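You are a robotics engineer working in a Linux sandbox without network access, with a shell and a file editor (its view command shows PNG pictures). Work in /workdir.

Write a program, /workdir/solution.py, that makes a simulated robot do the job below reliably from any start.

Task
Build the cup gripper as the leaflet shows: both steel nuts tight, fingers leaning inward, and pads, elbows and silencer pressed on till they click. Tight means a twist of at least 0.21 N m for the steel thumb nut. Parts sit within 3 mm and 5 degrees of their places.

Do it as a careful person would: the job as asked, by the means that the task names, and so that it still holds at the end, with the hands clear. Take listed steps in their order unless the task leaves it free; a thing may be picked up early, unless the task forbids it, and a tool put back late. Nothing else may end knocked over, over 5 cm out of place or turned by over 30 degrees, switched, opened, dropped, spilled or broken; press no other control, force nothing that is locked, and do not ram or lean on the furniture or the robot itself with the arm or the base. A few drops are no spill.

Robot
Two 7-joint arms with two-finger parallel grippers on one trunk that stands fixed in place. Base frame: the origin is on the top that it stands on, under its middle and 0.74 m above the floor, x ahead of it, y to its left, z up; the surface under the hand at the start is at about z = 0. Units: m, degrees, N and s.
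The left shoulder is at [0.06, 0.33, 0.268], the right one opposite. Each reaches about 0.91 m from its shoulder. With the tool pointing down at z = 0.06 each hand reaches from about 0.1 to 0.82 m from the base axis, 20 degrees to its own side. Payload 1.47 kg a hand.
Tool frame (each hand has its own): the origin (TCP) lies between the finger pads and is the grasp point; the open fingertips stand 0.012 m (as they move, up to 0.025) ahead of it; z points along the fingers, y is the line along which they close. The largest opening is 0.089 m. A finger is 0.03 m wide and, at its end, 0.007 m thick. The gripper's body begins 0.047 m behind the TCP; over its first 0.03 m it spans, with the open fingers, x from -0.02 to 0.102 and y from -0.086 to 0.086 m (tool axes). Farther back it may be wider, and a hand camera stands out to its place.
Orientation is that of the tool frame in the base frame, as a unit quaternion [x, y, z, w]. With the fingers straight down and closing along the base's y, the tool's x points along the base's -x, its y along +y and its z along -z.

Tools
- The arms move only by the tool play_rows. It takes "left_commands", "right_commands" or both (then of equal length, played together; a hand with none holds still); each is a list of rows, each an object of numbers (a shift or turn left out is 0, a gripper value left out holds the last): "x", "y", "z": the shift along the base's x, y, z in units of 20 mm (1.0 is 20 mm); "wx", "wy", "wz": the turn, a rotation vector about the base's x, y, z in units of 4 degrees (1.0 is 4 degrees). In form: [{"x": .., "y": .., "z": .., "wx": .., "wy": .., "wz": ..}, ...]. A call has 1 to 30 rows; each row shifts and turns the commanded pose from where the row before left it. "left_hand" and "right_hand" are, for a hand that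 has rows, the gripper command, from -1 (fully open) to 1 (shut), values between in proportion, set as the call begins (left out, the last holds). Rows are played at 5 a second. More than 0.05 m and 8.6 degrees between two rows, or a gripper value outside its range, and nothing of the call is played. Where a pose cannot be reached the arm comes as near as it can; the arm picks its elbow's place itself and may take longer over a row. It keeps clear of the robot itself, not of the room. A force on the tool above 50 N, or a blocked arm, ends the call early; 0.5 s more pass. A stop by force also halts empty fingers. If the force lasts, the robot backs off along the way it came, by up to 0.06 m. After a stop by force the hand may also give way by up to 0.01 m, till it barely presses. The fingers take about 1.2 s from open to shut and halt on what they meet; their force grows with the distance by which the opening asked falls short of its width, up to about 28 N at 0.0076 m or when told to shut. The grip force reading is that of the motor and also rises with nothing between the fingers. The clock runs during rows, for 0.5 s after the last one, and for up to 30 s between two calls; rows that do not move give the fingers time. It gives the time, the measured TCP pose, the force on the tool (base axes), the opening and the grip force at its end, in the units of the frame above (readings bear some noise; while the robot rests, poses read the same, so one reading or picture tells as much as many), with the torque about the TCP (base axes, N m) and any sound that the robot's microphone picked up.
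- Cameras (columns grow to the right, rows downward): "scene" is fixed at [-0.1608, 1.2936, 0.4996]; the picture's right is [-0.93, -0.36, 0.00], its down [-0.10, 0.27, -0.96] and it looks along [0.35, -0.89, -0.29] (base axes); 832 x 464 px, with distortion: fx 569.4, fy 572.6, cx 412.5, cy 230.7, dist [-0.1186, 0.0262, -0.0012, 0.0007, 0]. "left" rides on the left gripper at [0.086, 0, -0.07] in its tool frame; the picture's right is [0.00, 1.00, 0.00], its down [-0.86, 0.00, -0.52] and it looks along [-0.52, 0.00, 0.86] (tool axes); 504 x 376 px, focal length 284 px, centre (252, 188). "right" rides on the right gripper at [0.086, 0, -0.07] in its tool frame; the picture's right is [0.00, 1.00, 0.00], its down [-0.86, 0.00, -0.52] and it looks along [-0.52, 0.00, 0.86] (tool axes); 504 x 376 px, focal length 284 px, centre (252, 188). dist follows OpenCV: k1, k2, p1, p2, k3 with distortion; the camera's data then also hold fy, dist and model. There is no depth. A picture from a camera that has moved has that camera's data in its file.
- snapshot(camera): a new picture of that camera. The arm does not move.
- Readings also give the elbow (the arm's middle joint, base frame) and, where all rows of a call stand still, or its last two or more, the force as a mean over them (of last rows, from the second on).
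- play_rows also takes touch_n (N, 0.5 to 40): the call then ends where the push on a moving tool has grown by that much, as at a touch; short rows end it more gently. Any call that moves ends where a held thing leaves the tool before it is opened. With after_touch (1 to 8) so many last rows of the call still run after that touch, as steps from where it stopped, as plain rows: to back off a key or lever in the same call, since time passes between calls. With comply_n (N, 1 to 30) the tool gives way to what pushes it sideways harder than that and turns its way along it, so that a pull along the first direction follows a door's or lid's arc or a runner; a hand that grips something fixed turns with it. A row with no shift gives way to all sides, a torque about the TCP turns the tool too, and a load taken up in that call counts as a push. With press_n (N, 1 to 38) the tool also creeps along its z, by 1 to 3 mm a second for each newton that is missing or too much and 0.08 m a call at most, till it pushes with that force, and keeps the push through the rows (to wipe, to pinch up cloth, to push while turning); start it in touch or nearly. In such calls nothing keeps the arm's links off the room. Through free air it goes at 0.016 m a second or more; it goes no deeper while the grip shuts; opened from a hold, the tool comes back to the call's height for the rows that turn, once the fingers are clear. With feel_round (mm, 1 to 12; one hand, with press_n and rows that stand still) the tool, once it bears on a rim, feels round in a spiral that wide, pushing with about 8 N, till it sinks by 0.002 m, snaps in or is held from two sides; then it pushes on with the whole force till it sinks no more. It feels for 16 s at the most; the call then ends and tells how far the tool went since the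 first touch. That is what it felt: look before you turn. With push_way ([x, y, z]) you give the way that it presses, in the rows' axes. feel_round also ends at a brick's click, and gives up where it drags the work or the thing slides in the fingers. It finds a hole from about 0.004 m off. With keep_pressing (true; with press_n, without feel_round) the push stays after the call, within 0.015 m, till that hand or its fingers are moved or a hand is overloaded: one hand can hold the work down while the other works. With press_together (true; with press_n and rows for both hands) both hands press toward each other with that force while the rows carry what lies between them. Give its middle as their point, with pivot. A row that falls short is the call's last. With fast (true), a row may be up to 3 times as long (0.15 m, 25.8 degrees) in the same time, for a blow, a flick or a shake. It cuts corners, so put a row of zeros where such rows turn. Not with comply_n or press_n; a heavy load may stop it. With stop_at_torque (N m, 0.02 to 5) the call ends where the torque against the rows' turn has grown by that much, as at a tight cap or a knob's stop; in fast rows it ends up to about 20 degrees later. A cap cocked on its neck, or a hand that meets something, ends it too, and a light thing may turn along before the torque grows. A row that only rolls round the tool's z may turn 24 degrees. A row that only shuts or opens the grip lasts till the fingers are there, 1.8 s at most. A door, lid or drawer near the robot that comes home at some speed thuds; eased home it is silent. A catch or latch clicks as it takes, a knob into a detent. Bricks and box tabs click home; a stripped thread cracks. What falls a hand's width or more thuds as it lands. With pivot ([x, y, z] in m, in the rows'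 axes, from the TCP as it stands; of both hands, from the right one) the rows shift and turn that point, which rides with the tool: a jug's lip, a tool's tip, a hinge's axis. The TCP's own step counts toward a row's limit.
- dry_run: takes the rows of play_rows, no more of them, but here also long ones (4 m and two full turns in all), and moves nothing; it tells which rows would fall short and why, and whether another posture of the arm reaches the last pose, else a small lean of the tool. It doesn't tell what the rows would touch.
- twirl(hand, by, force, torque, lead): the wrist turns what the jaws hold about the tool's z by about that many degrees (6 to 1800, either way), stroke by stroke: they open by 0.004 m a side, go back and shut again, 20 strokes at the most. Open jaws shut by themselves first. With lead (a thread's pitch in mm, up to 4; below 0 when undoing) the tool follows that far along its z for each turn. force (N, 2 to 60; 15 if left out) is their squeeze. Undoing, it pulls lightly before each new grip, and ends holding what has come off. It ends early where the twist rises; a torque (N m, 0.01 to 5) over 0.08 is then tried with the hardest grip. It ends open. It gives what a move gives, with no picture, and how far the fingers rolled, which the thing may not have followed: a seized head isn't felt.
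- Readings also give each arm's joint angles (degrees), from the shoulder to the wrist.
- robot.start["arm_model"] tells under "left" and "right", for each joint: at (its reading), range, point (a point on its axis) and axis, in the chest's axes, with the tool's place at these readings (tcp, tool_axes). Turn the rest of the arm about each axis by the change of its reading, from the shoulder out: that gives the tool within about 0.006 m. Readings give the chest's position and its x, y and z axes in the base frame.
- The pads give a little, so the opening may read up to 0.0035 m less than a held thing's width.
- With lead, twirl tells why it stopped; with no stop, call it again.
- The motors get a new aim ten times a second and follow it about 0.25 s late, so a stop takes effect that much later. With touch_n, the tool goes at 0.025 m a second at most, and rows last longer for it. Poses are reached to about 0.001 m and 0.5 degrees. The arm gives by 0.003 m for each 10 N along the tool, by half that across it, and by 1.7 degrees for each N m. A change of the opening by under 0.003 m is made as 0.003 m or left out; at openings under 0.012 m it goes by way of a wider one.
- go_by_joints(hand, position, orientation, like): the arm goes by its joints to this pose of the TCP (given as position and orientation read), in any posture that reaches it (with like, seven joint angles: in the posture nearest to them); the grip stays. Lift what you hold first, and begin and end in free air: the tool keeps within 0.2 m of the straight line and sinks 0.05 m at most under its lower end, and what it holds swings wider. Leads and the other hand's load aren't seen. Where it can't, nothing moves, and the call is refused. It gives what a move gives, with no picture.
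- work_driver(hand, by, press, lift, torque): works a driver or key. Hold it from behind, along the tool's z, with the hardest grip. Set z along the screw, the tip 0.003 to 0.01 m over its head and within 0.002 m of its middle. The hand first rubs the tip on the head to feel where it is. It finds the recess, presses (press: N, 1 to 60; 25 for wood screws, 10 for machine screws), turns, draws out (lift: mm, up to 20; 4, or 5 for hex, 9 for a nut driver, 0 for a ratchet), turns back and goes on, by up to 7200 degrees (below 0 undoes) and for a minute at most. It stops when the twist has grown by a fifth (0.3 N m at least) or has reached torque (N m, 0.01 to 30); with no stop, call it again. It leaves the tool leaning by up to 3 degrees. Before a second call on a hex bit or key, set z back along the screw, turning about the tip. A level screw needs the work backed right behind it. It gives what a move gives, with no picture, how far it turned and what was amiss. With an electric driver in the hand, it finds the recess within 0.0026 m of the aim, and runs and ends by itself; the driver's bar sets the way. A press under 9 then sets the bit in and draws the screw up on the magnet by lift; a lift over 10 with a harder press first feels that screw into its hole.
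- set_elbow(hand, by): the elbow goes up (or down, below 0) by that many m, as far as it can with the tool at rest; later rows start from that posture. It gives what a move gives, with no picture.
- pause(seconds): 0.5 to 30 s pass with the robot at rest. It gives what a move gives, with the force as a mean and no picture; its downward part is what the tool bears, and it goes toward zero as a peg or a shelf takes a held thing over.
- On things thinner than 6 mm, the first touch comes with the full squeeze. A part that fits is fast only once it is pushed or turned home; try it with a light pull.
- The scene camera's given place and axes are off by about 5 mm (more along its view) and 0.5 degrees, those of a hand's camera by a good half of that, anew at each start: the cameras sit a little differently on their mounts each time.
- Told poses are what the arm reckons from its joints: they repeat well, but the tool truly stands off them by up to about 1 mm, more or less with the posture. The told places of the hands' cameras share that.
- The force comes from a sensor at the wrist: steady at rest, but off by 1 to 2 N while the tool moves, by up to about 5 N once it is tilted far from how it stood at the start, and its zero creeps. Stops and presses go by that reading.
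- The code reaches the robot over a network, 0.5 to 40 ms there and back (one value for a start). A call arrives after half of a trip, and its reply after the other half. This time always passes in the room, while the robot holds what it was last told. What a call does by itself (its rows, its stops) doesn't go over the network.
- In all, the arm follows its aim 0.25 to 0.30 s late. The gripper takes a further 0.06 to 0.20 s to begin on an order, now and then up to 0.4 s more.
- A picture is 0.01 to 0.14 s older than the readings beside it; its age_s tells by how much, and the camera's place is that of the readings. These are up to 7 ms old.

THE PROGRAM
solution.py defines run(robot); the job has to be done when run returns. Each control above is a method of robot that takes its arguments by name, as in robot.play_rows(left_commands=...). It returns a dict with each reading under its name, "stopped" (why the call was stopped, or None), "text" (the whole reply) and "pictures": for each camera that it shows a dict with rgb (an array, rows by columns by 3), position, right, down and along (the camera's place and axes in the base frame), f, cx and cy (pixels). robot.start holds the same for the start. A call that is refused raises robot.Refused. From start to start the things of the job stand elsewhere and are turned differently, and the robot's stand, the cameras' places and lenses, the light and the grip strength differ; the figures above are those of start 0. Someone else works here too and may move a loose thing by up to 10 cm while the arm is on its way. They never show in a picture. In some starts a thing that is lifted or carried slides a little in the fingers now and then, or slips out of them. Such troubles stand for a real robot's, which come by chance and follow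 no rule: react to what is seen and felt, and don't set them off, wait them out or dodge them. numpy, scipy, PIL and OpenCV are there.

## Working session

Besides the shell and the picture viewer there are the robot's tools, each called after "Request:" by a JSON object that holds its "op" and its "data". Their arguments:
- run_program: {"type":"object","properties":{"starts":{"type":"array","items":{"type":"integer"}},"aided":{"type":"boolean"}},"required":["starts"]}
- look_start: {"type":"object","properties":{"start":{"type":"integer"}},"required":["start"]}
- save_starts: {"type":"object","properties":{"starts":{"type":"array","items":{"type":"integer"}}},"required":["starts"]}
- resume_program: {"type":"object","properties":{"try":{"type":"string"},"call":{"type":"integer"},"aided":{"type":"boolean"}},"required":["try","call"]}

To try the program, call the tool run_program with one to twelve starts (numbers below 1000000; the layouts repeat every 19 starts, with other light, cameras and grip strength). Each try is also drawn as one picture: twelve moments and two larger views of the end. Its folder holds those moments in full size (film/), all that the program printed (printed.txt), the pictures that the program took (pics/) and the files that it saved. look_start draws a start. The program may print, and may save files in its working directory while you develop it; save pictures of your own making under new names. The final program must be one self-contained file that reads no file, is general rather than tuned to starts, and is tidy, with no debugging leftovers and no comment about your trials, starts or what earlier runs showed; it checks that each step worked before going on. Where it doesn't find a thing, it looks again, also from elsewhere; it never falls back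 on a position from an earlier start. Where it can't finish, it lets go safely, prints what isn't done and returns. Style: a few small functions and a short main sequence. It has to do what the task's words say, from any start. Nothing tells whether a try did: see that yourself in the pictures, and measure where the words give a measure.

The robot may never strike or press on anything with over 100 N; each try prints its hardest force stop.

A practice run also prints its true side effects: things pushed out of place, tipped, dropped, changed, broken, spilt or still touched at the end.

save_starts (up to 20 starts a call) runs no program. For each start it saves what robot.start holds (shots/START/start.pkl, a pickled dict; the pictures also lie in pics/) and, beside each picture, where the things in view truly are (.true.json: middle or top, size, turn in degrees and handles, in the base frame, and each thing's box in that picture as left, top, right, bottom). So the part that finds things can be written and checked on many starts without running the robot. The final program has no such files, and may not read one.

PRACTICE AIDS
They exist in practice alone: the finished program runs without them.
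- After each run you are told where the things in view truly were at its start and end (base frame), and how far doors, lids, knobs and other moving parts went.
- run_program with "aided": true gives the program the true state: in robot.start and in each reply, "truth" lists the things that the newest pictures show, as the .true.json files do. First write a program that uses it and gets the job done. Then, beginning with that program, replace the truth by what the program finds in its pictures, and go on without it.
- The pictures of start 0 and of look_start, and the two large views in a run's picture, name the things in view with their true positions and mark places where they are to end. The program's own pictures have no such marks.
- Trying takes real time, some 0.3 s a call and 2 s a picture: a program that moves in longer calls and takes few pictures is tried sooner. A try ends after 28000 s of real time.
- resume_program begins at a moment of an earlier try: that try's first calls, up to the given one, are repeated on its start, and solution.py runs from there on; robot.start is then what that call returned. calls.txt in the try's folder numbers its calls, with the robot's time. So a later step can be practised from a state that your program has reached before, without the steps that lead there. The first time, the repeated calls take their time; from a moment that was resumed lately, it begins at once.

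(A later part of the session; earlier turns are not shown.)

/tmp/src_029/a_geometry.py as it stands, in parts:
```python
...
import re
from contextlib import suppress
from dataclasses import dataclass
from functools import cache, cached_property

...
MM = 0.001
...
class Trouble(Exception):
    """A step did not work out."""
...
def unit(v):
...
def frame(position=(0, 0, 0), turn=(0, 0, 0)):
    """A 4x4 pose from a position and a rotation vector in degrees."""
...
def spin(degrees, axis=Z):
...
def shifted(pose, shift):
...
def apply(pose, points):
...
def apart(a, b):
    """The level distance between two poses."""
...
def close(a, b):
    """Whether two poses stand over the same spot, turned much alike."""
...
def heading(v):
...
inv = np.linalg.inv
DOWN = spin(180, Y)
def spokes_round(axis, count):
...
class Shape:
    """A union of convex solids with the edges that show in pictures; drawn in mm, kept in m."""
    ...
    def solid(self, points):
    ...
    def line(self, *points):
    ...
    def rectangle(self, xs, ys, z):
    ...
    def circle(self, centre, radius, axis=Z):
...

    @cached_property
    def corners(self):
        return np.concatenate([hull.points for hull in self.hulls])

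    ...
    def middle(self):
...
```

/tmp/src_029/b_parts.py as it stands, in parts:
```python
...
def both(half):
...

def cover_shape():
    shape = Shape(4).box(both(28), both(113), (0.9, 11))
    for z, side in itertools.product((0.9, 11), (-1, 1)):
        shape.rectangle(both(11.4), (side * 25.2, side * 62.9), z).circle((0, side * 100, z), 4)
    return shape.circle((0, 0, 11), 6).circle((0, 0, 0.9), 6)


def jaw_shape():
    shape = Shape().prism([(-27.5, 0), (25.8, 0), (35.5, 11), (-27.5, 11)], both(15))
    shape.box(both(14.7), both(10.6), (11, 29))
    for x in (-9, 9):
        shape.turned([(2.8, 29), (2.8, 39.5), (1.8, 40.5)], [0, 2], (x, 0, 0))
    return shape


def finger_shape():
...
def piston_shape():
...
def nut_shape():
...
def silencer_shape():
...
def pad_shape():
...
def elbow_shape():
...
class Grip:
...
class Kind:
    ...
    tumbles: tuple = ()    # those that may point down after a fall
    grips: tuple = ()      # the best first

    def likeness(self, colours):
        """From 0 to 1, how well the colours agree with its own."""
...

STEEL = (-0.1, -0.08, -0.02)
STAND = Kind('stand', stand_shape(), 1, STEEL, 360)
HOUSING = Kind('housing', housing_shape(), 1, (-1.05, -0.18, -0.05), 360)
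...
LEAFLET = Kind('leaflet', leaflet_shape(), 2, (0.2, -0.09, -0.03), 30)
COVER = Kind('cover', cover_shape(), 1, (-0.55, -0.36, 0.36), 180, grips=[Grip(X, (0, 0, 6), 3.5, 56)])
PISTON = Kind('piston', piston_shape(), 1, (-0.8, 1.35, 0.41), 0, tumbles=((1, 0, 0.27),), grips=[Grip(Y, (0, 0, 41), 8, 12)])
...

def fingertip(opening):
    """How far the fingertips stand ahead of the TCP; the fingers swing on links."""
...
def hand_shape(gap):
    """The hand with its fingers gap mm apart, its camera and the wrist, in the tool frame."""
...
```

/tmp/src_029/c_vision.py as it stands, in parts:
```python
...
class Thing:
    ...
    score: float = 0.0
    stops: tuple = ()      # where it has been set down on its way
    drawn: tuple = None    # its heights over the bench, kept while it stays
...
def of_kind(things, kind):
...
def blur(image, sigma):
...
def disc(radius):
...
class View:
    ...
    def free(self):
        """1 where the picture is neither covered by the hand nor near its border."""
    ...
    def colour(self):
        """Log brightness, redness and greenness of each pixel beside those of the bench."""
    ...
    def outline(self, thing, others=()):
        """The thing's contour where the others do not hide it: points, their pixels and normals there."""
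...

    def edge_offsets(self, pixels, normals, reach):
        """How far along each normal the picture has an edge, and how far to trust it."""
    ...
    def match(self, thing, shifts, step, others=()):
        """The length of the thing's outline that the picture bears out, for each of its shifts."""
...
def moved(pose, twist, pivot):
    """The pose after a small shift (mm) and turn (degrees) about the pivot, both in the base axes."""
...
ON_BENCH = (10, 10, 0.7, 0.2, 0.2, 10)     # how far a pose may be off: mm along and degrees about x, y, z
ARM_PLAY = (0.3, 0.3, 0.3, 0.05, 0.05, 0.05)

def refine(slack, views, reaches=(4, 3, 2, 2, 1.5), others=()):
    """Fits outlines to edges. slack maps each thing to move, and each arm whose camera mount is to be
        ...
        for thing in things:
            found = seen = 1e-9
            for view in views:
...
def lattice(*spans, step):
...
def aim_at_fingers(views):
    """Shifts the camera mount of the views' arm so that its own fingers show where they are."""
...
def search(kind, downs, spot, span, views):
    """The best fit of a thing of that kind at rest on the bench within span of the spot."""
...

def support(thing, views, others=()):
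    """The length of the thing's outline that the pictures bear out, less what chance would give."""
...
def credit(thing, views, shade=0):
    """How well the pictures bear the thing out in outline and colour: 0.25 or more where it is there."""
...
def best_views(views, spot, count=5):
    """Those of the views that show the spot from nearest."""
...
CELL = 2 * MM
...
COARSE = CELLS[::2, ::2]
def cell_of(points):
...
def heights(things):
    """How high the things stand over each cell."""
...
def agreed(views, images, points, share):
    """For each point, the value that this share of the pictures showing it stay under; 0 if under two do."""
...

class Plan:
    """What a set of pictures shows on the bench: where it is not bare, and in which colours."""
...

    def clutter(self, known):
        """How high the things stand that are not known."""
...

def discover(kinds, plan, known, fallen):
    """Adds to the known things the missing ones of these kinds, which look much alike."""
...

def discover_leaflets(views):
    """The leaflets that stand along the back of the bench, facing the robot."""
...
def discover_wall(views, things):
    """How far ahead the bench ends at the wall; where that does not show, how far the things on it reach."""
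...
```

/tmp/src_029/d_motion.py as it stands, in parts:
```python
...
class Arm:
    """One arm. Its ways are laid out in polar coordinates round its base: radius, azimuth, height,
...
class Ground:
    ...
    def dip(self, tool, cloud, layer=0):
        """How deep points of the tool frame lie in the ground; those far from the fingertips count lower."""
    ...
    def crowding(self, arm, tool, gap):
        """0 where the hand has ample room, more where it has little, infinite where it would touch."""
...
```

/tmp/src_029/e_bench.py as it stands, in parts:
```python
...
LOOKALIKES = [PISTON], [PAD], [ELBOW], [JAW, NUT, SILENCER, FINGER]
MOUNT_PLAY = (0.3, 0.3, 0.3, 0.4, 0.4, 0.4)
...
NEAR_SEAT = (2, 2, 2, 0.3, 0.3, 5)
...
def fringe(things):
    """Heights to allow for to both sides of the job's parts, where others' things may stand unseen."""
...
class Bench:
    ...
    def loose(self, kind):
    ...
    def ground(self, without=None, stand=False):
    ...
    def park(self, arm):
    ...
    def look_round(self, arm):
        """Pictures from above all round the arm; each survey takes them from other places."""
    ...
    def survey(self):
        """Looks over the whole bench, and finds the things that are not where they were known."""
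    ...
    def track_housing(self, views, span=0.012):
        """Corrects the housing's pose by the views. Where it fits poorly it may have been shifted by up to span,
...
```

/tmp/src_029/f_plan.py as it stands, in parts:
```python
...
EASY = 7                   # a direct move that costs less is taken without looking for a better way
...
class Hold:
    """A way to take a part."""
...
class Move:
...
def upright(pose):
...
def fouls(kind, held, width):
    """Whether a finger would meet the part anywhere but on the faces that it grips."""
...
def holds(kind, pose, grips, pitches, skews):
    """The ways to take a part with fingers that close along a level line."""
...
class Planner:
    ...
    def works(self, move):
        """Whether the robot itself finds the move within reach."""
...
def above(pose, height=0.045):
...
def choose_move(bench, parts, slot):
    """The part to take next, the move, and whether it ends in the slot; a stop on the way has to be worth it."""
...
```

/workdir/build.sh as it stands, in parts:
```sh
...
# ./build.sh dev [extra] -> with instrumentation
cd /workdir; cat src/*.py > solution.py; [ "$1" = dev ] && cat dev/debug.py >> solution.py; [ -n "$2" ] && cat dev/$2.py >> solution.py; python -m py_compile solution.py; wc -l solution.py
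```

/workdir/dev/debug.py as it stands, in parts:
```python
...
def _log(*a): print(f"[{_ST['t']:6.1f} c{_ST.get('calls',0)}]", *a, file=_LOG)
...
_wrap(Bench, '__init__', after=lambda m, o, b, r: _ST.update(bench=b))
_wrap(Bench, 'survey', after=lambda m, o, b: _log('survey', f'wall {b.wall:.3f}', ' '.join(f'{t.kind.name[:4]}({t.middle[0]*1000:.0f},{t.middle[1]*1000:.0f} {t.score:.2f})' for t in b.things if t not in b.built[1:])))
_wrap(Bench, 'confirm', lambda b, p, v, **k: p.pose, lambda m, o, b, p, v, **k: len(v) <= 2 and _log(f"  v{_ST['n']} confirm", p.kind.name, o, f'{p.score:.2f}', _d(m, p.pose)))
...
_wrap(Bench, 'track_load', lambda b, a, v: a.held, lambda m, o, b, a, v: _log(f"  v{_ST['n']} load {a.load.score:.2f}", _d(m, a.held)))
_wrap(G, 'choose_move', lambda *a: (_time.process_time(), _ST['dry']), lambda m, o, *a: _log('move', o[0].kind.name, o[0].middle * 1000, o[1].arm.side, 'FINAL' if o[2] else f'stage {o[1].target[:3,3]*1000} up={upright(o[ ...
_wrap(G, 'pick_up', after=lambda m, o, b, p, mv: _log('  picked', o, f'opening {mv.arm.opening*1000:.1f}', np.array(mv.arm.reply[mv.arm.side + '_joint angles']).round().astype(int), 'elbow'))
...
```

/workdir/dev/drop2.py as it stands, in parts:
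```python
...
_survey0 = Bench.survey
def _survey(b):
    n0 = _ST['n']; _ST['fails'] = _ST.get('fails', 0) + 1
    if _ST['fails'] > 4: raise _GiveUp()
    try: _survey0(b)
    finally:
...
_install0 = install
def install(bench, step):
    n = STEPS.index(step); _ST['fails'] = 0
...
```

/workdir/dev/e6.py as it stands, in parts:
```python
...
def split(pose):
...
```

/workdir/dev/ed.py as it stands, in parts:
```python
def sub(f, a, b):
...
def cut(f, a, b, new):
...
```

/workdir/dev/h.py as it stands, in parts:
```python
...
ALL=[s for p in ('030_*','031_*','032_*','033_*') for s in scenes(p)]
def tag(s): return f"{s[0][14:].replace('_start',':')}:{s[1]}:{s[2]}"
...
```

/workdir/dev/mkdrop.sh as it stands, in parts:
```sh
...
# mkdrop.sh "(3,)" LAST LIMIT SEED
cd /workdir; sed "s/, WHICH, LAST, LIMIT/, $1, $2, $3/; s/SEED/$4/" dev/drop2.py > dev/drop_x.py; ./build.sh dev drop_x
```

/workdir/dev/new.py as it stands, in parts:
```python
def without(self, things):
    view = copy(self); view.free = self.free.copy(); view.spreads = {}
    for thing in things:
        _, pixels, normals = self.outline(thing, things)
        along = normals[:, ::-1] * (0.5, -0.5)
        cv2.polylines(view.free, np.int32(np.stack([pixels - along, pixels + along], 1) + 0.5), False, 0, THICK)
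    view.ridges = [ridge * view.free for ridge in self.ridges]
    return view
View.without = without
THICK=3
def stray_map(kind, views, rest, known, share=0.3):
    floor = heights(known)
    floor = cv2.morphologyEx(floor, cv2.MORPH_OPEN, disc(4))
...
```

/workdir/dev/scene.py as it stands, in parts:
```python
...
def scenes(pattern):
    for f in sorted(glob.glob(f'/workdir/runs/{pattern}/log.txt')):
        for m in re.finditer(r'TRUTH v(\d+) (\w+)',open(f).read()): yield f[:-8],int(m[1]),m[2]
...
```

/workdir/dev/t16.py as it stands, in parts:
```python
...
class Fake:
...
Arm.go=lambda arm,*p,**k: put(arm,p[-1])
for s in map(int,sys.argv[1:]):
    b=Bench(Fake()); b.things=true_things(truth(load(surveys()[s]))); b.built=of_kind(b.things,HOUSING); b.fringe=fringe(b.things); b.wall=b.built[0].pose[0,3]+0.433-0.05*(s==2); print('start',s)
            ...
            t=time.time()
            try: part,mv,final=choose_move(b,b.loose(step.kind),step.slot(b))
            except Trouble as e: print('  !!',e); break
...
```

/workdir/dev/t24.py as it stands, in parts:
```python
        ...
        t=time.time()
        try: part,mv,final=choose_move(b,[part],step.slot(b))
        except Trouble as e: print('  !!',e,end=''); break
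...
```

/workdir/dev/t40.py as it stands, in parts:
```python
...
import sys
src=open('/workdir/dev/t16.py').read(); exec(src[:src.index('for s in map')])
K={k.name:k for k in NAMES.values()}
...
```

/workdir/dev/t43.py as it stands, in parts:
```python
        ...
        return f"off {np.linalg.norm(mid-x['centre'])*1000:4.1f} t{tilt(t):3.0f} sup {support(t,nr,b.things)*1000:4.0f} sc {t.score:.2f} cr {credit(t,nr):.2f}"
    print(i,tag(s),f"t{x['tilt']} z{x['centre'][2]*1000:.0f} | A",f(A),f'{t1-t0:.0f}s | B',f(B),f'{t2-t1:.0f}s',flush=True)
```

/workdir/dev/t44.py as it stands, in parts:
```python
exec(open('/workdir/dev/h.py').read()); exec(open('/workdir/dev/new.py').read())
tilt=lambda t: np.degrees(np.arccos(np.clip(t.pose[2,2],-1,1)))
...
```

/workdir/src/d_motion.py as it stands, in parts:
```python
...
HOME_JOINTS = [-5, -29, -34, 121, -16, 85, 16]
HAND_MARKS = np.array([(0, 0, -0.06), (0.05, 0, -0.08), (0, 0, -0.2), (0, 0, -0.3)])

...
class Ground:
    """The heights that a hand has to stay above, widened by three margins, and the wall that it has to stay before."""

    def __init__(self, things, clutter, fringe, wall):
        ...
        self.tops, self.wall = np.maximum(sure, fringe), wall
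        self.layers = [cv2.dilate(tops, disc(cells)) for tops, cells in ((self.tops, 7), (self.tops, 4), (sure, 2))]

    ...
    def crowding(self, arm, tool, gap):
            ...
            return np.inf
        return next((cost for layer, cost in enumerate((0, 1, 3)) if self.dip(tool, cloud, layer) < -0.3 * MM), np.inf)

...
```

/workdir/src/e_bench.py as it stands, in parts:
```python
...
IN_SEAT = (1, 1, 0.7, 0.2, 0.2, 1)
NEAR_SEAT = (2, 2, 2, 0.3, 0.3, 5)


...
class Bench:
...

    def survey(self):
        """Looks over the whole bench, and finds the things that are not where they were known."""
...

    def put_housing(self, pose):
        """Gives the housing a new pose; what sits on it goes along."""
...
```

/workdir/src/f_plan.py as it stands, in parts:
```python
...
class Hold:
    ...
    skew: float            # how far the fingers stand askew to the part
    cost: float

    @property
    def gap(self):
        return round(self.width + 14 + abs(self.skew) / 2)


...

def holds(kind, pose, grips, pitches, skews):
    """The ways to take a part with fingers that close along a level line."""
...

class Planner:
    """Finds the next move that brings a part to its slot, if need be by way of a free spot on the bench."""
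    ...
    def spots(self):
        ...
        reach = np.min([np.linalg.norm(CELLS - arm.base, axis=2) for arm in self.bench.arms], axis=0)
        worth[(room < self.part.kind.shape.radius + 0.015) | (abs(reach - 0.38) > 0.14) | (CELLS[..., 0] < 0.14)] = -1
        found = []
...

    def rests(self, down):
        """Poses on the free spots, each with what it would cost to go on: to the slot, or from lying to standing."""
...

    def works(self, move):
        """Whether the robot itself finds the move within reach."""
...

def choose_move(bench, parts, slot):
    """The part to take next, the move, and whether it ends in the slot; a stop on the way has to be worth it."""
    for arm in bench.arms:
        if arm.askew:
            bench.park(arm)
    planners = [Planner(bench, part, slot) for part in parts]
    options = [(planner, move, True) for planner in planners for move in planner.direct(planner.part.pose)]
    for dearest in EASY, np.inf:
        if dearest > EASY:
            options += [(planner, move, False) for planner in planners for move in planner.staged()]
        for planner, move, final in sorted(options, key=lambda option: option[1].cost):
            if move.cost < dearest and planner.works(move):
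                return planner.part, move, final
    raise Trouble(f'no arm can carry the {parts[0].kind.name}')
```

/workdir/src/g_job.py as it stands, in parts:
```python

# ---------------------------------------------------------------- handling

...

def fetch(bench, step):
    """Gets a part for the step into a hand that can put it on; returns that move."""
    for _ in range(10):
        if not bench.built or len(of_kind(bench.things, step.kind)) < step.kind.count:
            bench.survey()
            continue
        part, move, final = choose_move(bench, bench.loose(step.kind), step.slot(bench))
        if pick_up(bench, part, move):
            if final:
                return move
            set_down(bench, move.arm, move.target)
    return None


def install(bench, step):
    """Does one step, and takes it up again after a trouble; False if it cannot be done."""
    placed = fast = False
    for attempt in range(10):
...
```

View /tmp/a.png

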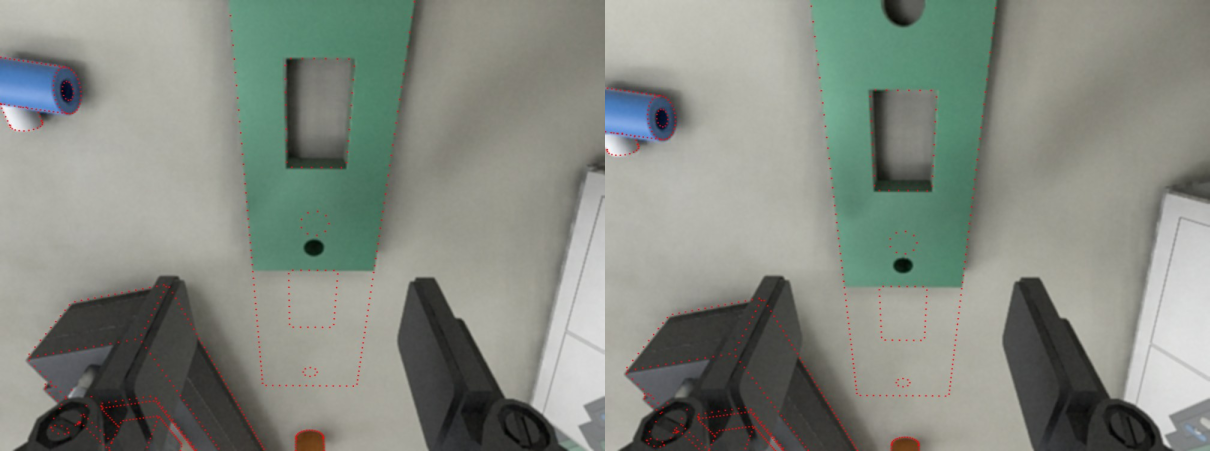

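```bash
cd /workdir && export OMP_NUM_THREADS=1 OPENBLAS_NUM_THREADS=1 && python - <<'E'
exec(open('/workdir/dev/ed.py').read())
sub('src/a_geometry.py',"from contextlib import suppress\n","from contextlib import suppress\nfrom copy import copy\n")
# parts
cut('src/b_parts.py',"def cover_shape","def jaw_shape",'''def cover_shape():
    shape = Shape(4).circle((0, 0, 11), 6).circle((0, 0, 0.9), 6)
    for z in 0.9, 11:
        shape.rectangle(both(28), both(113), z)
    for side in -1, 1:
        for z in 0.9, 11:
            shape.rectangle(both(11.4), (side * 25.2, side * 62.9), z).circle((0, side * 100, z), 4)
        for x in both(28):
            shape.line((x, side * 113, 0.9), (x, side * 113, 11))
        for xs, ys in ((11.4, 28), both(113)), (both(28), (62.9, 113)), (both(28), (-1, 25.2)):
            shape.solid([(side * x, side * y, z) for x in xs for y in ys for z in (0.9, 11)])
    return shape


''')
sub('src/b_parts.py',"""    grips: tuple = ()      # the best first
""","""    grips: tuple = ()      # the best first
    pinches: tuple = ()    # all places where it can be held somehow: lines of closing, point and width in mm
""")
cut('src/b_parts.py',"COVER = Kind(","def fingertip",'''COVER = Kind('cover', cover_shape(), 1, (-0.55, -0.36, 0.36), 180, grips=[Grip(X, (0, 0, 6), 3.5, 56)],
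             pinches=[([X], (0, y, 6), 56) for y in (0, -45, 45)] + [([Z], (x, 0, 6), 12) for x in both(19)]
             + [([X], (x, y, 6), 17) for x in both(19.7) for y in both(44)])
PISTON = Kind('piston', piston_shape(), 1, (-0.8, 1.35, 0.41), 0, tumbles=((1, 0, 0.27),),
              grips=[Grip(Y, (0, 0, 41), 8, 12)],
              pinches=[(ROUND, (0, 0, 40), 12), (ROUND, (0, 0, 6), 30), ([Z], (0, 0, 24), 48)])
JAW = Kind('jaw', jaw_shape(), 2, STEEL, 360, tumbles=((0, 1, 0.24), (0, -1, 0.24), (-1, 0, 0.54), (1, 0, 0.83)),
           grips=[Grip(Y, (0, 0, 22), 7, 22), Grip(X, (0, 0, 35), 20, 30), Grip(Y, (0, 0, 16), 12, 30)],
           pinches=[([Y], (0, 0, 22), 22), ([X], (0, 0, 22), 30), ([Y], (-15, 0, 6), 30), ([Y], (15, 0, 6), 30),
                    ([Z], (-22, 0, 6), 11), ([Z], (21, 0, 6), 11), ([X], (4, 0, 9), 63), ([Z], (0, 0, 20), 41)])
NUT = Kind('nut', nut_shape(), 2, STEEL, 0, tumbles=(Z, X, (1, 0, -0.59)),
           grips=[Grip(Y, (0, 0, 23), 13, 30), Grip(Y, (2, 0, 13), 6, 30)],
           pinches=[(ROUND, (0, 0, 14), 30), ([Z], (0, 0, 10), 21)])
SILENCER = Kind('silencer', silencer_shape(), 1, (0.25, -0.06, -0.01), 0, downs=(X,), tumbles=(-Z, Z),
                grips=[Grip(Y, (0, 0, 22), 8, 20), Grip(Y, (8, 0, 14), 10, 20)],
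                pinches=[(ROUND, (0, 0, 23), 20), (ROUND, (0, 0, 8), 20), ([Z], (0, 0, 18), 36)])
ELBOW = Kind('elbow', elbow_shape(), 2, (-0.33, -1.1, -0.03), 360, downs=((0.19, 1, 0), (0.19, -1, 0)),
             tumbles=(-Z, Z, -X), grips=[Grip(Y, (0, 0, 22), 14, 16), Grip(X, (4, 0, 19.5), 11.5, 25),
                                         Grip(Z, (0, 0, 14), 8, 28), Grip(Y, (10, 0, 17), 9, 16)],
             pinches=[(ROUND, (0, 0, 8), 16), ([Y], (0, 0, 19), 16), ([X], (4, 0, 20), 25), ([Z], (0, 0, 14), 28)])
FINGER = Kind('finger', finger_shape(), 2, STEEL, 360, tumbles=(Y, -Y, (1, 0, -0.06), (-1, 0, 0.34)),
              grips=[Grip(Y, (6, 0, 46), 8, 22), Grip(X, (9.7, 0, 54), 4, 17), Grip(X, (0, 0, 4), 8, 30)],
              pinches=[([Y], (9, 0, 48), 22), ([Y], (4, 0, 26), 22), ([Y], (0, 0, 8), 22), ([X], (10, 0, 54), 17),
                       ([X], (0, 0, 6), 30)])
PAD = Kind('pad', pad_shape(), 2, (-0.5, 1.42, 0.1), 0, tumbles=(X, Z),
           grips=[Grip(Y, (0, 0, 24), 16, 22), Grip(Y, (7, 0, 12), 10, 22)],
           pinches=[(ROUND, (0, 0, 17), 22), (ROUND, (0, 0, 8), 22), ([Z], (0, 0, 12), 25)])


''')
sub('src/b_parts.py',"STEEL = (-0.1, -0.08, -0.02)\n","ROUND = spokes_round(Z, 24)[:12]\nSTEEL = (-0.1, -0.08, -0.02)\n")
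# vision
sub('src/c_vision.py',"""    stops: tuple = ()      # where""","""    stray: bool = False    # whether it lies on or against something after a fall
    stops: tuple = ()      # where""")
sub('src/c_vision.py',"found = seen = 1e-9","found, seen = 0, 1e-9")
sub('src/c_vision.py','''    def edge_offsets(self''','''    def without(self, things):
        """The same view, blind to the edges that the things account for."""
        view = copy(self)
        view.free, view.spreads = self.free.copy(), {}
        for thing in things:
            _, pixels, normals = self.outline(thing, things)
            along = normals[:, ::-1] * (0.5, -0.5)
            cv2.polylines(view.free, np.int32(np.stack([pixels - along, pixels + along], 1) + 0.5), False, 0, 3)
        view.ridges = [ridge * view.free for ridge in self.ridges]
        return view

    def edge_offsets(self''')
sub('src/c_vision.py','''def support(thing''','''def search_askew(kind, spot, views, others):
    """The best fit of a thing of that kind in any attitude near the spot, by ever finer trials round the best."""
    shape, chance = kind.shape, np.random.default_rng(0)
    turns = [spin(yaw) @ kind.rest(down) for down in kind.downs + kind.tumbles for yaw in range(0, 360, 15)]
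    turns += [frame(turn=turn) for turn in Rotation.random(400 if kind.sweep else 100, chance).as_rotvec(degrees=True)]
    tries = [Thing(kind, shifted(turn, spot - apply(turn, shape.middle)), stray=True) for turn in turns]
    for step, span, wobble, keep in (shape.radius / 8, 5, 10, 16), (shape.radius / 13, 2, 6, 10), (shape.radius / 20, 2, 4, 6):
        for thing in tries:
            shifts = lattice(span * step, span * step, min(span, 4) * step, step=step)
            shifts[:, 2] += max(0, -apply(thing.pose, shape.corners)[:, 2].min() - shifts[:, 2].min() - step / 2)
            matches = sum(view.match(thing, shifts, step, others) for view in views)
            thing.pose, thing.score = shifted(thing.pose, shifts[matches.argmax()]), matches.max()
        best = sorted(tries, key=lambda thing: -thing.score)[:keep]
        tries = best + [Thing(kind, moved(thing.pose, np.r_[0, 0, 0, turn], thing.middle), stray=True)
                        for thing in best for turn in chance.normal(0, wobble, (12, 3))]
    for thing in best:
        refine({thing: ANYHOW}, views, (3, 3, 2, 2, 1.5, 1.5), others)
    return max(best, key=lambda thing: support(thing, views, others))


def support(thing''')
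sub('src/c_vision.py',"ARM_PLAY = (","ANYHOW = (5, 5, 5, 8, 8, 8)\nNEAR_SEAT = (2, 2, 2, 0.3, 0.3, 5)\nARM_PLAY = (")
sub('src/e_bench.py',"NEAR_SEAT = (2, 2, 2, 0.3, 0.3, 5)\n","")
cut('src/c_vision.py',"class Plan:","    def clutter",'''def colours_at(views, points):
    return np.dstack([agreed(views, [view.colour[..., i] for view in views], points, 0.5) for i in range(3)])


def peaks(level, kind, known):
    """The coarse cells where a thing of that kind may be, the likeliest first; it lies not far from the housing."""
    for housing in of_kind(known, HOUSING):
        level = level * np.exp(-(np.linalg.norm(COARSE - housing.middle, axis=2) / 0.55) ** 4)
    tops = (level == cv2.dilate(level, disc(round(kind.shape.radius / (4 * CELL)) + 4))) & (level > 0.03)
    return tuple(np.argwhere(tops)[np.argsort(-level[tops])].T)


class Plan:
    """What a set of pictures shows on the bench: where it is not bare, and in which colours."""

    def __init__(self, views):
        self.views, self.edges = views, [np.float16(blur(np.max(view.ridges, 0), 4) / 100) for view in views]
        self.busy = np.minimum(agreed(views, self.edges, COARSE + 0.012 * Z, 0.3) / 0.1, 1) ** 2
        self.colour = colours_at(views, COARSE + 0.012 * Z)

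    def unexplained(self, known, margin):
        return self.busy * (cv2.dilate(heights(known), disc(round(margin / CELL)))[::2, ::2] == 0)

    def spots(self, kind, known):
        """Where a thing of that kind may stand free: in a patch of its size and colour."""
        alike, size = self.unexplained(known, 0.012) * kind.likeness(self.colour), kind.shape.radius / (2 * CELL)
        if kind.shape.radius > 0.1:
            level = blur(kind.likeness(self.colour) * cv2.dilate(self.unexplained(known, 0.012), disc(8)), size / 3)
        else:
            _, labels, stats, _ = cv2.connectedComponentsWithStats((alike > 0.15).astype('uint8'))
            area = cv2.dilate(np.where(labels, stats[labels, cv2.CC_STAT_AREA], 0).astype('float32'), disc(4))
            level = blur(alike, 3) / (1 + (area / (12 * size ** 2)) ** 2)
        return COARSE[peaks(level, kind, known)] + 0.012 * Z

    def stray_spots(self, kind, known, blind, fringe):
        """Where it may have fallen, also onto the known things: where the views that are blind to those show edges."""
        points = COARSE + (cv2.morphologyEx(heights(known), cv2.MORPH_OPEN, disc(4))[::2, ::2, None] + 0.012) * Z
        edges = [blur(np.max(view.ridges, 0), 4) / 100 / np.maximum(blur(view.free, 4), 0.3) for view in blind]
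        alike = np.minimum(agreed(self.views, edges, points, 0.3) / 0.15, 1) ** 2 * kind.likeness(colours_at(self.views, points))
        alike *= cv2.dilate(heights(of_kind(known, LEAFLET) + of_kind(known, STAND)), disc(8))[::2, ::2] == 0
        alike[fringe[::2, ::2] > 0] *= 0.3
        return points[peaks(blur(alike, kind.shape.radius / (5 * CELL)), kind, known)]

''')
cut('src/c_vision.py',"def discover(kinds","def discover_leaflets",'''def discover(kinds, plan, known):
    """Adds to the known things the missing ones of these kinds, which look much alike and stand as laid out."""
    for spot in plan.spots(kinds[0], known)[:2 * sum(kind.count for kind in kinds) + 3]:
        missing = [kind for kind in kinds if len(of_kind(known, kind)) < kind.count]
        views = best_views(plan.views, spot)
        if missing and len(views) > 1 and not cv2.dilate(heights(known), disc(4))[cell_of(spot)]:
            span = max(0.0225, 0.4 * kinds[0].shape.radius)
            best = max((search(kind, kind.downs, spot, span, views) for kind in missing), key=lambda fit: support(fit, views))
            if credit(best, views) > 0.28 and all(np.linalg.norm(best.middle - thing.middle) > 0.015 for thing in known):
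                known.append(best)


def recover(kinds, plan, known, fringe, seat):
    """Adds the best fit of a missing part, however it lies, or as it would sit in its seat; False if there is none."""
    missing = [kind for kind in kinds if len(of_kind(known, kind)) < kind.count]
    blind, fits = {view: view.without(known) for view in plan.views if missing}, []

    def rate(fit, views):
        if credit(fit, views) > 0.28:
            fits.append((support(fit, views, known) / fit.kind.shape.radius / (1.15 if fit.stray else 1), fit))

    for kind in missing:
        for spot in plan.stray_spots(kind, known, blind.values(), fringe)[:3]:
            if len(views := [blind[view] for view in best_views(plan.views, spot, 6)]) > 2:
                rate(search(kind, kind.downs + kind.tumbles, spot, max(0.03, 0.4 * kind.shape.radius), views), views)
                rate(search_askew(kind, spot, views, known), views)
        if seat.kind is kind and (views := [blind[view] for view in best_views(plan.views, seat.middle, 6)]):
            refine({seat: NEAR_SEAT}, views, others=known)
            rate(seat, views)
    worth, best = max(fits, key=lambda fit: fit[0], default=(0, None))
    known += [best] * bool(worth > 6.5)
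    return worth > 6.5


''')
# bench
cut('src/e_bench.py',"    def survey(self)","    def put_housing",'''    def survey(self, step):
        """Looks over the whole bench, and finds the things that are not where they were known."""
        for arm in self.arms:
            self.park(arm)
        rounds = [self.look_round(arm) for arm in self.arms]
        if not self.surveys:
            for views in rounds:
                aim_at_fingers(views)
        plan, known = Plan(rounds[0] + rounds[1]), [self.stand]
        self.surveys += 1
        (self.find_anew if self.built else self.find_all)(plan, known, step)
        self.things = known[1:]
        self.clutter, self.wall = plan.clutter(known), discover_wall(plan.views, known)

    def find_all(self, plan, known, step):
        """Finds the things as they are laid out."""
        for kinds in [HOUSING], [COVER]:
            discover(kinds, plan, known)
        refine({**dict.fromkeys(known[1:], ON_BENCH), **dict.fromkeys(self.arms, MOUNT_PLAY)}, plan.views)
        known += discover_leaflets(plan.views)
        for kinds in LOOKALIKES:
            discover(kinds, plan, known)
        self.built = of_kind(known, HOUSING)
        if self.built:
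            self.fringe = fringe(known[1:])

    def find_anew(self, plan, known, step):
        """Checks the known things, and finds those that have fallen or been moved; one may be in the step's slot."""
        self.track_housing(best_views(plan.views, self.built[0].middle), 0.12)
        for thing in self.things:
            if thing in self.built or thing.kind is LEAFLET or self.confirm(thing, best_views(plan.views, thing.middle)):
                known.append(thing)
        for kinds in [[COVER], *LOOKALIKES]:
            while recover(kinds, plan, known, self.fringe, Thing(step.kind, step.slot(self))):
                pass

    def confirm(self, part, views):
        """Corrects a loose part's pose by the views; False if they do not show it there."""
        if not views:
            return False
        before = part.middle
        refine({part: ON_BENCH}, views, others=self.things)
        rival = search(part.kind, part.kind.downs + part.kind.tumbles, part.middle, part.kind.shape.radius, views)
        worth = [support(fit, views) * fit.score ** 0.5 for fit in (rival, part)]
        if worth[0] > worth[1] * (1 if close(rival.pose, part.pose) else 1.2):
            part.pose, part.score = rival.pose, rival.score
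        return credit(part, views, shade=1) > 0.17 and np.linalg.norm(part.middle - before) < 0.015

''')
# ground
sub('src/d_motion.py','widened by three margins','widened by four margins')
sub('src/d_motion.py',"((self.tops, 7), (self.tops, 4), (sure, 2))]","((self.tops, 7), (self.tops, 4), (sure, 2), (sure, 1))]")
sub('src/d_motion.py',"enumerate((0, 1, 3))","enumerate((0, 1, 3, TIGHT))")
sub('src/d_motion.py',"HAND_MARKS =","TIGHT = 30                 # what a pose costs that leaves the hand next to no room\nHAND_MARKS =")
# planner
sub('src/f_plan.py','''    cost: float

    @property
    def gap(self):
        return round(self.width + 14 + abs(self.skew) / 2)''','''    cost: float
    rough: bool = False    # whether it leaves the part's pose in doubt

    @property
    def gap(self):
        return round(self.width + (8 if self.rough else 14) + abs(self.skew) / 2)''')
sub('src/f_plan.py','''def holds(kind, pose, grips, pitches, skews):''','''def holds(kind, pose, grips, pitches, skews=(0,)):''')
cut('src/f_plan.py',"class Planner:","    @cached_property\n    def spots",'''def rough_holds(kind, pose):
    """The ways to take a part however it lies: at any of its pinches, and with any spot of the pads."""
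    ways = list(itertools.product((-90, 90), (0, 20, -20, 35), (0, 6, -6, 11, -11), (9, 4)))
    for lines, point, width in kind.pinches:
        for across in np.array(lines) @ pose[:3, :3].T:
            slope = np.degrees(np.arcsin(min(abs(across[2]), 1)))
            for flip, pitch, along, depth in ways * int(slope < (8 if lines is ROUND else 35)):
                tool = frame(apply(pose, np.array(point) * MM), (heading(across) + flip) * Z) @ DOWN @ spin(pitch, Y)
                tool = tool @ frame((along * MM, 0, depth * MM - fingertip(width * MM)))
                held = inv(tool) @ pose
                clears_palm = apply(held, kind.shape.corners)[:, 2].min() > -0.04
                if clears_palm and not shortfall(tool, width) and not fouls(kind, held, width + slope / 2):
                    lever = np.linalg.norm((apply(pose, np.array(point) * MM - kind.shape.middle) - pose[:3, 3])[:2]) / MM
                    cost = TIGHT + slope / 6 + abs(pitch) / 20 + abs(along) / 5 - depth / 5 + lever / 15
                    yield Hold(inv(pose) @ tool, held, width, pitch, slope, cost, rough=True)


def shortfall(tool, gap):
    """By how much the hand would have to be higher to stay clear of the bench."""
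    return max(0, 1.5 * MM - apply(tool, hand_shape(gap).corners)[:, 2].min())


class Planner:
    """Finds the next move that brings a part to its slot, if need be by way of a free spot on the bench."""

    def __init__(self, bench, part, slot):
        self.bench, self.part, self.kind, self.slot = bench, part, part.kind, slot
        self.ground, self.efforts, self.takeable = bench.ground(part, stand=True), {}, {}

    def effort(self, arm, tool, gap):
        key = arm, (tool.round(3) + 0.0).tobytes(), gap
        if key not in self.efforts:
            strain = arm.strain(tool) + sum(3 + 3 * close(pose, tool) for pose in arm.shunned if apart(pose, tool) < 0.03)
            self.efforts[key] = strain + self.ground.crowding(arm, tool, gap) if strain < np.inf else strain
        return self.efforts[key]

    def picks(self, pose, holds):
        for hold, arm in itertools.product(holds, self.bench.arms):
            cost = hold.cost + self.effort(arm, pose @ hold.tool, hold.gap)
            if cost < np.inf:
                yield Move(arm, hold, pose, cost)

    def moves(self, picks, targets):
        """The ways to go on from the picks to the targets, which come with their costs; the best first.
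        Where the fingers would meet the bench first, the part may be let go from just above it."""
        found = []
        for pick, (target, cost) in itertools.product(picks, targets):
            tool, gap = target @ inv(pick.hold.held), round(pick.hold.width + 12)
            if (fall := shortfall(tool, gap)) < (20 if pick.hold.rough else 6) * MM:
                cost += pick.cost + 3 * max(fall / MM - 1.2, 0) + self.effort(pick.arm, above(tool, fall), gap)
                found += [Move(pick.arm, pick.hold, target, cost)] * bool(cost < np.inf)
        return sorted(found, key=lambda move: move.cost)

    def direct(self, pose=None):
        """The moves to the slot, from this pose if one is given; only a kind's best grip is true enough for that."""
        pose = self.part.pose if pose is None else pose
        picks = self.picks(pose, holds(self.kind, pose, self.kind.grips[:1], (0,))) if upright(pose) else []
        return self.moves(picks, [(twin, 0) for twin in self.kind.alike(self.slot)])

''')
sub('src/f_plan.py',"worth[(room < self.part.kind.shape.radius + 0.015) |","worth[(room < min(self.kind.shape.radius, 0.045) + 0.015) |")
cut('src/f_plan.py',"    def rests(self","    def works",'''    def placings(self, rest):
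        """A pose at rest turned every way on the free spots, where it fits, with the spots' costs."""
        for (spot, cost), yaw in itertools.product(self.spots, range(0, 360, 30)):
            pose = frame(spot, yaw * Z) @ rest
            if self.ground.dip(pose, self.kind.shape.cloud, 1) < MM:
                yield pose, cost

    def rests(self, down):
        """Poses on the free spots, each with what it would cost to go on: to the slot, or from lying to standing."""
        found = []
        for pose, cost in self.placings(self.kind.rest(down)):
            if upright(pose):
                onward = self.direct(pose)
            else:
                onward = self.moves(self.picks(pose, holds(self.kind, pose, self.kind.grips, (55, -35))), self.rightings(down))
            if onward:
                found.append((pose, cost + onward[0].cost))
        return found

    @cached_property
    def stands(self):
        return self.rests(-Z)

    def rightings(self, down):
        """The stands; for a part that lies head down also those that a quarter turn reaches, to settle from."""
        down, rest = unit(np.array(down, float)), self.kind.rest
        if not 0.1 < down[2] < 0.95:
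            return self.stands
        lean = inv(rest(-Z)) @ rest(down[2] * down - Z)
        return self.stands + [(pose @ lean, cost + 3) for pose, cost in self.stands]

    def staged(self):
        """The moves that stand the part on a free spot, or lay it there so that it can be stood up next."""
        pose, down, stops = self.part.pose, -self.part.pose[2, :3], self.part.stops
        targets = [(target, cost + 3) for target, cost in self.rightings(down)]
        if not upright(pose):
            targets += [(target, cost + 7 + 6 * len(stops)) for target, cost in self.rests(-X if down[2] > 0.95 else down)
                        if not any(close(target, stop) for stop in stops)]
        ways = holds(self.kind, pose, self.kind.grips, (0, 20, -20, 35, -35, 55), (0, 12, -12, 24, -24, 36, -36))
        return self.moves(self.picks(pose, ways), targets)

    def rough(self):
        """The moves that just bring the part to a free spot, where it may settle as it will."""
        pose = self.part.pose
        picks = sorted(self.picks(pose, rough_holds(self.kind, pose)), key=lambda pick: pick.cost)[:60]
        foot = np.r_[self.part.middle[:2], apply(pose, self.kind.shape.corners)[:, 2].min()]
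        return self.moves(picks, self.placings(shifted(pose, -foot)))

''')
cut('src/f_plan.py',"def choose_move","# ------------",'''def choose_move(bench, parts, slot):
    """The part to take next and its move. A stop on the way has to be worth it, and a rough hold is the last
    resort; a stray part needs one, and goes first as it may be in the way."""
    for arm in bench.arms:
        if arm.askew:
            bench.park(arm)
    strays, options = [part for part in parts if part.stray], []
    planners = [Planner(bench, part, slot) for part in strays or parts]
    ways = (Planner.direct, EASY), (Planner.staged, TIGHT), (Planner.rough, np.inf)
    for way, dearest in ways[-1:] if strays else ways:
        options += [(planner, move) for planner in planners for move in way(planner)]
        for planner, move in sorted(options, key=lambda option: option[1].cost):
            if move.cost < dearest and planner.works(move):
                return planner.part, move
    raise Trouble(f'no arm can carry the {parts[0].kind.name}')


''')
cut('src/g_job.py',"def fetch","def install",'''def fetch(bench, step):
    """Gets a part for the step into a hand that can put it on; returns that move."""
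    for _ in range(14):
        if not bench.built or len(of_kind(bench.things, step.kind)) < step.kind.count:
            bench.survey(step)
            continue
        part, move = choose_move(bench, bench.loose(step.kind), step.slot(bench))
        if pick_up(bench, part, move):
            if apart(move.target, step.slot(bench)) < MM:
                return move
            set_down(bench, move.arm, move.target)
            if move.hold.rough:
                bench.things.remove(part)
    return None


''')
sub('src/g_job.py',"                bench.survey()","                bench.survey(step)")
# dev
sub('dev/debug.py',"after=lambda m, o, b: _log('survey'","after=lambda m, o, b, s: _log('survey'")
sub('dev/debug.py',"{t.score:.2f})' for t in b.things if","{t.score:.2f}{\" STRAY\" * t.stray})' for t in b.things if")
sub('dev/debug.py',"'FINAL' if o[2] else f'stage","'FINAL' if apart(o[1].target, a[2]) < MM else f'{\"ROUGH\" if o[1].hold.rough else \"stage\"}")
sub('dev/debug.py',"skew {o[1].hold.skew}","skew {o[1].hold.skew:.0f}")
sub('dev/drop2.py',"def _survey(b):","def _survey(b, step):")
sub('dev/drop2.py',"_survey0(b)","_survey0(b, step)")
for f in 't16','t24':
    s=open(f'dev/{f}.py').read(); s=s.replace("try: part,mv,final=choose_move(b,b.loose(step.kind),step.slot(b))","try: part,mv=choose_move(b,b.loose(step.kind),step.slot(b)); final=apart(mv.target,step.slot(b))<MM").replace("try: part,mv,final=choose_move(b,[part],step.slot(b))","try: part,mv=choose_move(b,[part],step.slot(b)); final=apart(mv.target,step.slot(b))<MM"); open(f'dev/{f}.py','w').write(s)
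E
./build.sh dev && cat dev/plan19.sh dev/t29.py; python --version
```

```text
1741 solution.py
#!/bin/bash
cd /workdir; export OMP_NUM_THREADS=1 OPENBLAS_NUM_THREADS=1
(python dev/t16.py 22 0 2 20 23 24 25 26 27 > /tmp/a.txt 2>&1 &  python dev/t16.py 28 29 30 31 32 33 34 35 36 37 > /tmp/b.txt 2>&1; wait); cat /tmp/a.txt /tmp/b.txt | grep -v FINAL | awk '/^start/ {printf "\n%s:", $2; next} /!!/ {printf " FAIL %s;", $0; next} {s=$0; sub(/\[[^]]*\] \[[^]]*\] [0-9]+s$/,"",s); gsub(/ +/," ",s); sub(/stage \[[^]]*\]/,"",s); sub(/right |left /,"",s); sub(/True/,"U",s); sub(/False/,"L",s); sub(/ w.* c/,"",s); sub(/ [lr] /,"",s); printf "%s;", s}' | sed 's/  */ /g'
import sys,glob,pickle,time; sys.path.insert(0,'/workdir/dev')
src=open('/workdir/dev/off.py').read().replace('[a-c]_','[a-z]_'); exec(src)
class Fake:
    class Refused(Exception): pass
    def __init__(s): s.start=load('/workdir/shots/0/start.pkl')
Bench.park=lambda b,a:0
for s in list(surveys())[int(sys.argv[1])::2]:
    t0=time.time(); V=load(surveys()[s]); b=Bench(Fake()); b.arms=[FakeArm('left'),FakeArm('right')]; A={a.side:a for a in b.arms}; views=[]
    for v in V:
        a=A[v['side']]; a.pose=v['tool']; a.opening=v['opening']; views.append(View(a,v['pic']))
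    b.look_round=lambda arm:[v for v in views if v.arm is arm]
    b.survey(); T=true_things(truth(V)); false=[]; cr=[]
    for f in b.things:
        m=[t for t in T if t.kind is f.kind and np.linalg.norm((t.middle-f.middle)[:2])<0.006]
        if f.kind is LEAFLET: T=[t for t in T if t.kind is not LEAFLET or np.linalg.norm((t.middle-f.middle)[:2])>0.02]
        elif m: T.remove(m[0]); cr.append((round(credit(f,best_views(views,f.middle)),2),f.kind.name))
        else: false.append((f.kind.name,f.middle))
    print(s,f'{b.wall:.3f} missed',[t.kind.name for t in T],'false',false,'lowest',[(float(a),n) for a,n in sorted(cr)[:2]],flush=True)
Python 3.13.15Traceback (most recent call last):
  File "<stdin>", line 349, in <module>
  File "<string>", line 4, in cut
ValueError: substring not found
```

```bash
cd /workdir && export OMP_NUM_THREADS=1 OPENBLAS_NUM_THREADS=1 && tail -22 src/f_plan.py | head -8 && python - <<'E'
exec(open('/workdir/dev/ed.py').read())
cut('src/f_plan.py',"def choose_move",None,'''def choose_move(bench, parts, slot):
    """The part to take next and its move. A stop on the way has to be worth it, and a rough hold is the last
    resort; a stray part needs one, and goes first as it may be in the way."""
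    for arm in bench.arms:
        if arm.askew:
            bench.park(arm)
    strays, options = [part for part in parts if part.stray], []
    planners = [Planner(bench, part, slot) for part in strays or parts]
    ways = (Planner.direct, EASY), (Planner.staged, TIGHT), (Planner.rough, np.inf)
    for way, dearest in ways[-1:] if strays else ways:
        options += [(planner, move) for planner in planners for move in way(planner)]
        for planner, move in sorted(options, key=lambda option: option[1].cost):
            if move.cost < dearest and planner.works(move):
                return planner.part, move
    raise Trouble(f'no arm can carry the {parts[0].kind.name}')
''')
cut('src/g_job.py',"def fetch","def install",'''def fetch(bench, step):
    """Gets a part for the step into a hand that can put it on; returns that move."""
    for _ in range(14):
        if not bench.built or len(of_kind(bench.things, step.kind)) < step.kind.count:
            bench.survey(step)
            continue
        part, move = choose_move(bench, bench.loose(step.kind), step.slot(bench))
        if pick_up(bench, part, move):
            if apart(move.target, step.slot(bench)) < MM:
                return move
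            set_down(bench, move.arm, move.target)
            if move.hold.rough:
                bench.things.remove(part)
    return None


''')
sub('src/g_job.py',"                bench.survey()","                bench.survey(step)")
sub('dev/debug.py',"after=lambda m, o, b: _log('survey'","after=lambda m, o, b, s: _log('survey'")
sub('dev/debug.py',"{t.score:.2f})' for t in b.things if","{t.score:.2f}{\" STRAY\" * t.stray})' for t in b.things if")
sub('dev/debug.py',"'FINAL' if o[2] else f'stage","'FINAL' if apart(o[1].target, a[2]) < MM else ('ROUGH' if o[1].hold.rough else 'stage') + f'")
sub('dev/debug.py',"skew {o[1].hold.skew}","skew {o[1].hold.skew:.0f}")
sub('dev/drop2.py',"def _survey(b):","def _survey(b, step):")
sub('dev/drop2.py',"_survey0(b)","_survey0(b, step)")
sub('dev/t29.py',"b.survey()","b.survey(STEPS[0])")
for f in 't16','t24':
    s=open(f'dev/{f}.py').read(); s=s.replace("try: part,mv,final=choose_move(b,b.loose(step.kind),step.slot(b))","try: part,mv=choose_move(b,b.loose(step.kind),step.slot(b)); final=apart(mv.target,step.slot(b))<MM").replace("try: part,mv,final=choose_move(b,[part],step.slot(b))","try: part,mv=choose_move(b,[part],step.slot(b)); final=apart(mv.target,step.slot(b))<MM"); open(f'dev/{f}.py','w').write(s)
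E
./build.sh dev
cat > dev/t45.py <<'E'
"""offline: recover + choose_move on the forced-drop scenes"""
exec(open('/workdir/dev/h.py').read())
s16=open('/workdir/dev/t16.py').read(); exec(s16[s16.index('class Fake'):s16.index('for s in map')])
tilt=lambda t: np.degrees(np.arccos(np.clip(t.pose[2,2],-1,1)))
for i in eval(sys.argv[1]):
    s=ALL[i]; b,views,kind,c=setup(s)
    if not c: continue
    name=re.findall(r'DROP ([a-z ]+) \[',open(s[0]+'/log.txt').read().split(f'TRUTH v{s[1]} ')[0])[-1]; step=[x for x in STEPS if x.name==name][0]
    b.robot=Fake(); b.arms=[Arm(b.robot,'left'),Arm(b.robot,'right')]
    for a in b.arms: put(a,a.home)
    slot=step.ideal(b); known=[b.stand]+b.things; t0=time.time(); f=f'/tmp/rec_{i}.pkl'
    if len(sys.argv)>2:
        found,b.clutter=load(f); found=[Thing(kind,*x) for x in found]
    else:
        plan=Plan(views); n=len(known); kind.count=len(of_kind(known,kind))+len(c)
        while recover([kind],plan,known,b.fringe,Thing(kind,slot)): pass
        found=known[n:]; b.clutter=plan.clutter(known); pickle.dump(([(t.pose,t.score,t.stray) for t in found],b.clutter),open(f,'wb'))
    b.things+=found; t1=time.time()
    out=' '.join(f"[off {min(np.linalg.norm(t.middle-x['centre']) for x in c)*1000:.1f} t{tilt(t):.0f} {t.score:.2f}{' STRAY'*t.stray}]" for t in found)
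    try:
        part,mv=choose_move(b,found,slot); h=mv.hold
        plan=f"{'FINAL' if apart(mv.target,slot)<MM else 'ROUGH' if h.rough else 'U' if upright(mv.target) else 'L'} w{h.width} p{h.pitch} s{h.skew:.0f} c{mv.cost:.0f}"
    except Trouble: plan='!!!! no carry'
    except IndexError: plan='!!!! NOT FOUND'
    print(i,tag(s),'/'.join(f"t{x['tilt']}" for x in c),out,plan,f'{t1-t0:.0f}s {time.time()-t1:.0f}s',flush=True)
E
nohup python dev/t45.py "range(0,91,2)" > /tmp/o1 2>&1 &
nohup python dev/t45.py "range(1,91,2)" > /tmp/o2 2>&1 &
sleep 420; sort -n /tmp/o1 /tmp/o2
```

```text
        onward = ground.route(arm, above(pick), above(place), cloud_of(hold.gap, self.part, hold.held))
        return arm.reaches(there + onward + [place] * 3)


def above(pose, height=0.045):
    return shifted(pose, height * Z)


1744 solution.py
0 030:44:21:piston t106 [off 0.9 t105 0.38] ROUGH w30 p0 s0 c32 22s 5s
1 030:46:20:piston t77 [off 0.7 t77 0.57 STRAY] ROUGH w12 p0 s1 c30 20s 3s
2 030:47:20:piston t84 [off 0.4 t77 0.41 STRAY] ROUGH w12 p0 s6 c32 20s 2s
3 030:48:20:piston t79 [off 4.7 t61 0.34 STRAY] ROUGH w12 p0 s1 c30 20s 2s
4 030:49:20:piston t106 [off 1.5 t105 0.43] U w12 p55 s-12 c8 18s 3s
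5 030:49:44:jaw t64 [off 1.5 t72 0.43 STRAY] ROUGH w41 p0 s18 c32 207s 3s
6 030:50:20:piston t106 [off 1.7 t109 0.49 STRAY] ROUGH w48 p20 s19 c35 20s 1s
7 030:51:20:piston t86 [off 0.7 t83 0.50 STRAY] ROUGH w12 p0 s7 c32 21s 2s
8 031:52:67:cover t0 [off 0.9 t0 0.77] FINAL w56 p0 s0 c0 76s 0s
9 031:53:31:cover t0 [off 1.0 t0 0.78] FINAL w56 p0 s0 c0 72s 0s
10 031:54:34:cover t0 [off 0.8 t0 0.74] FINAL w56 p0 s0 c1 74s 0s
12 031:54:72:cover t0 [off 0.9 t0 0.64] ROUGH w17 p0 s0 c33 71s 1s
14 031:56:32:cover t0 [off 0.6 t0 0.81] FINAL w56 p0 s0 c0 5s 0s
```

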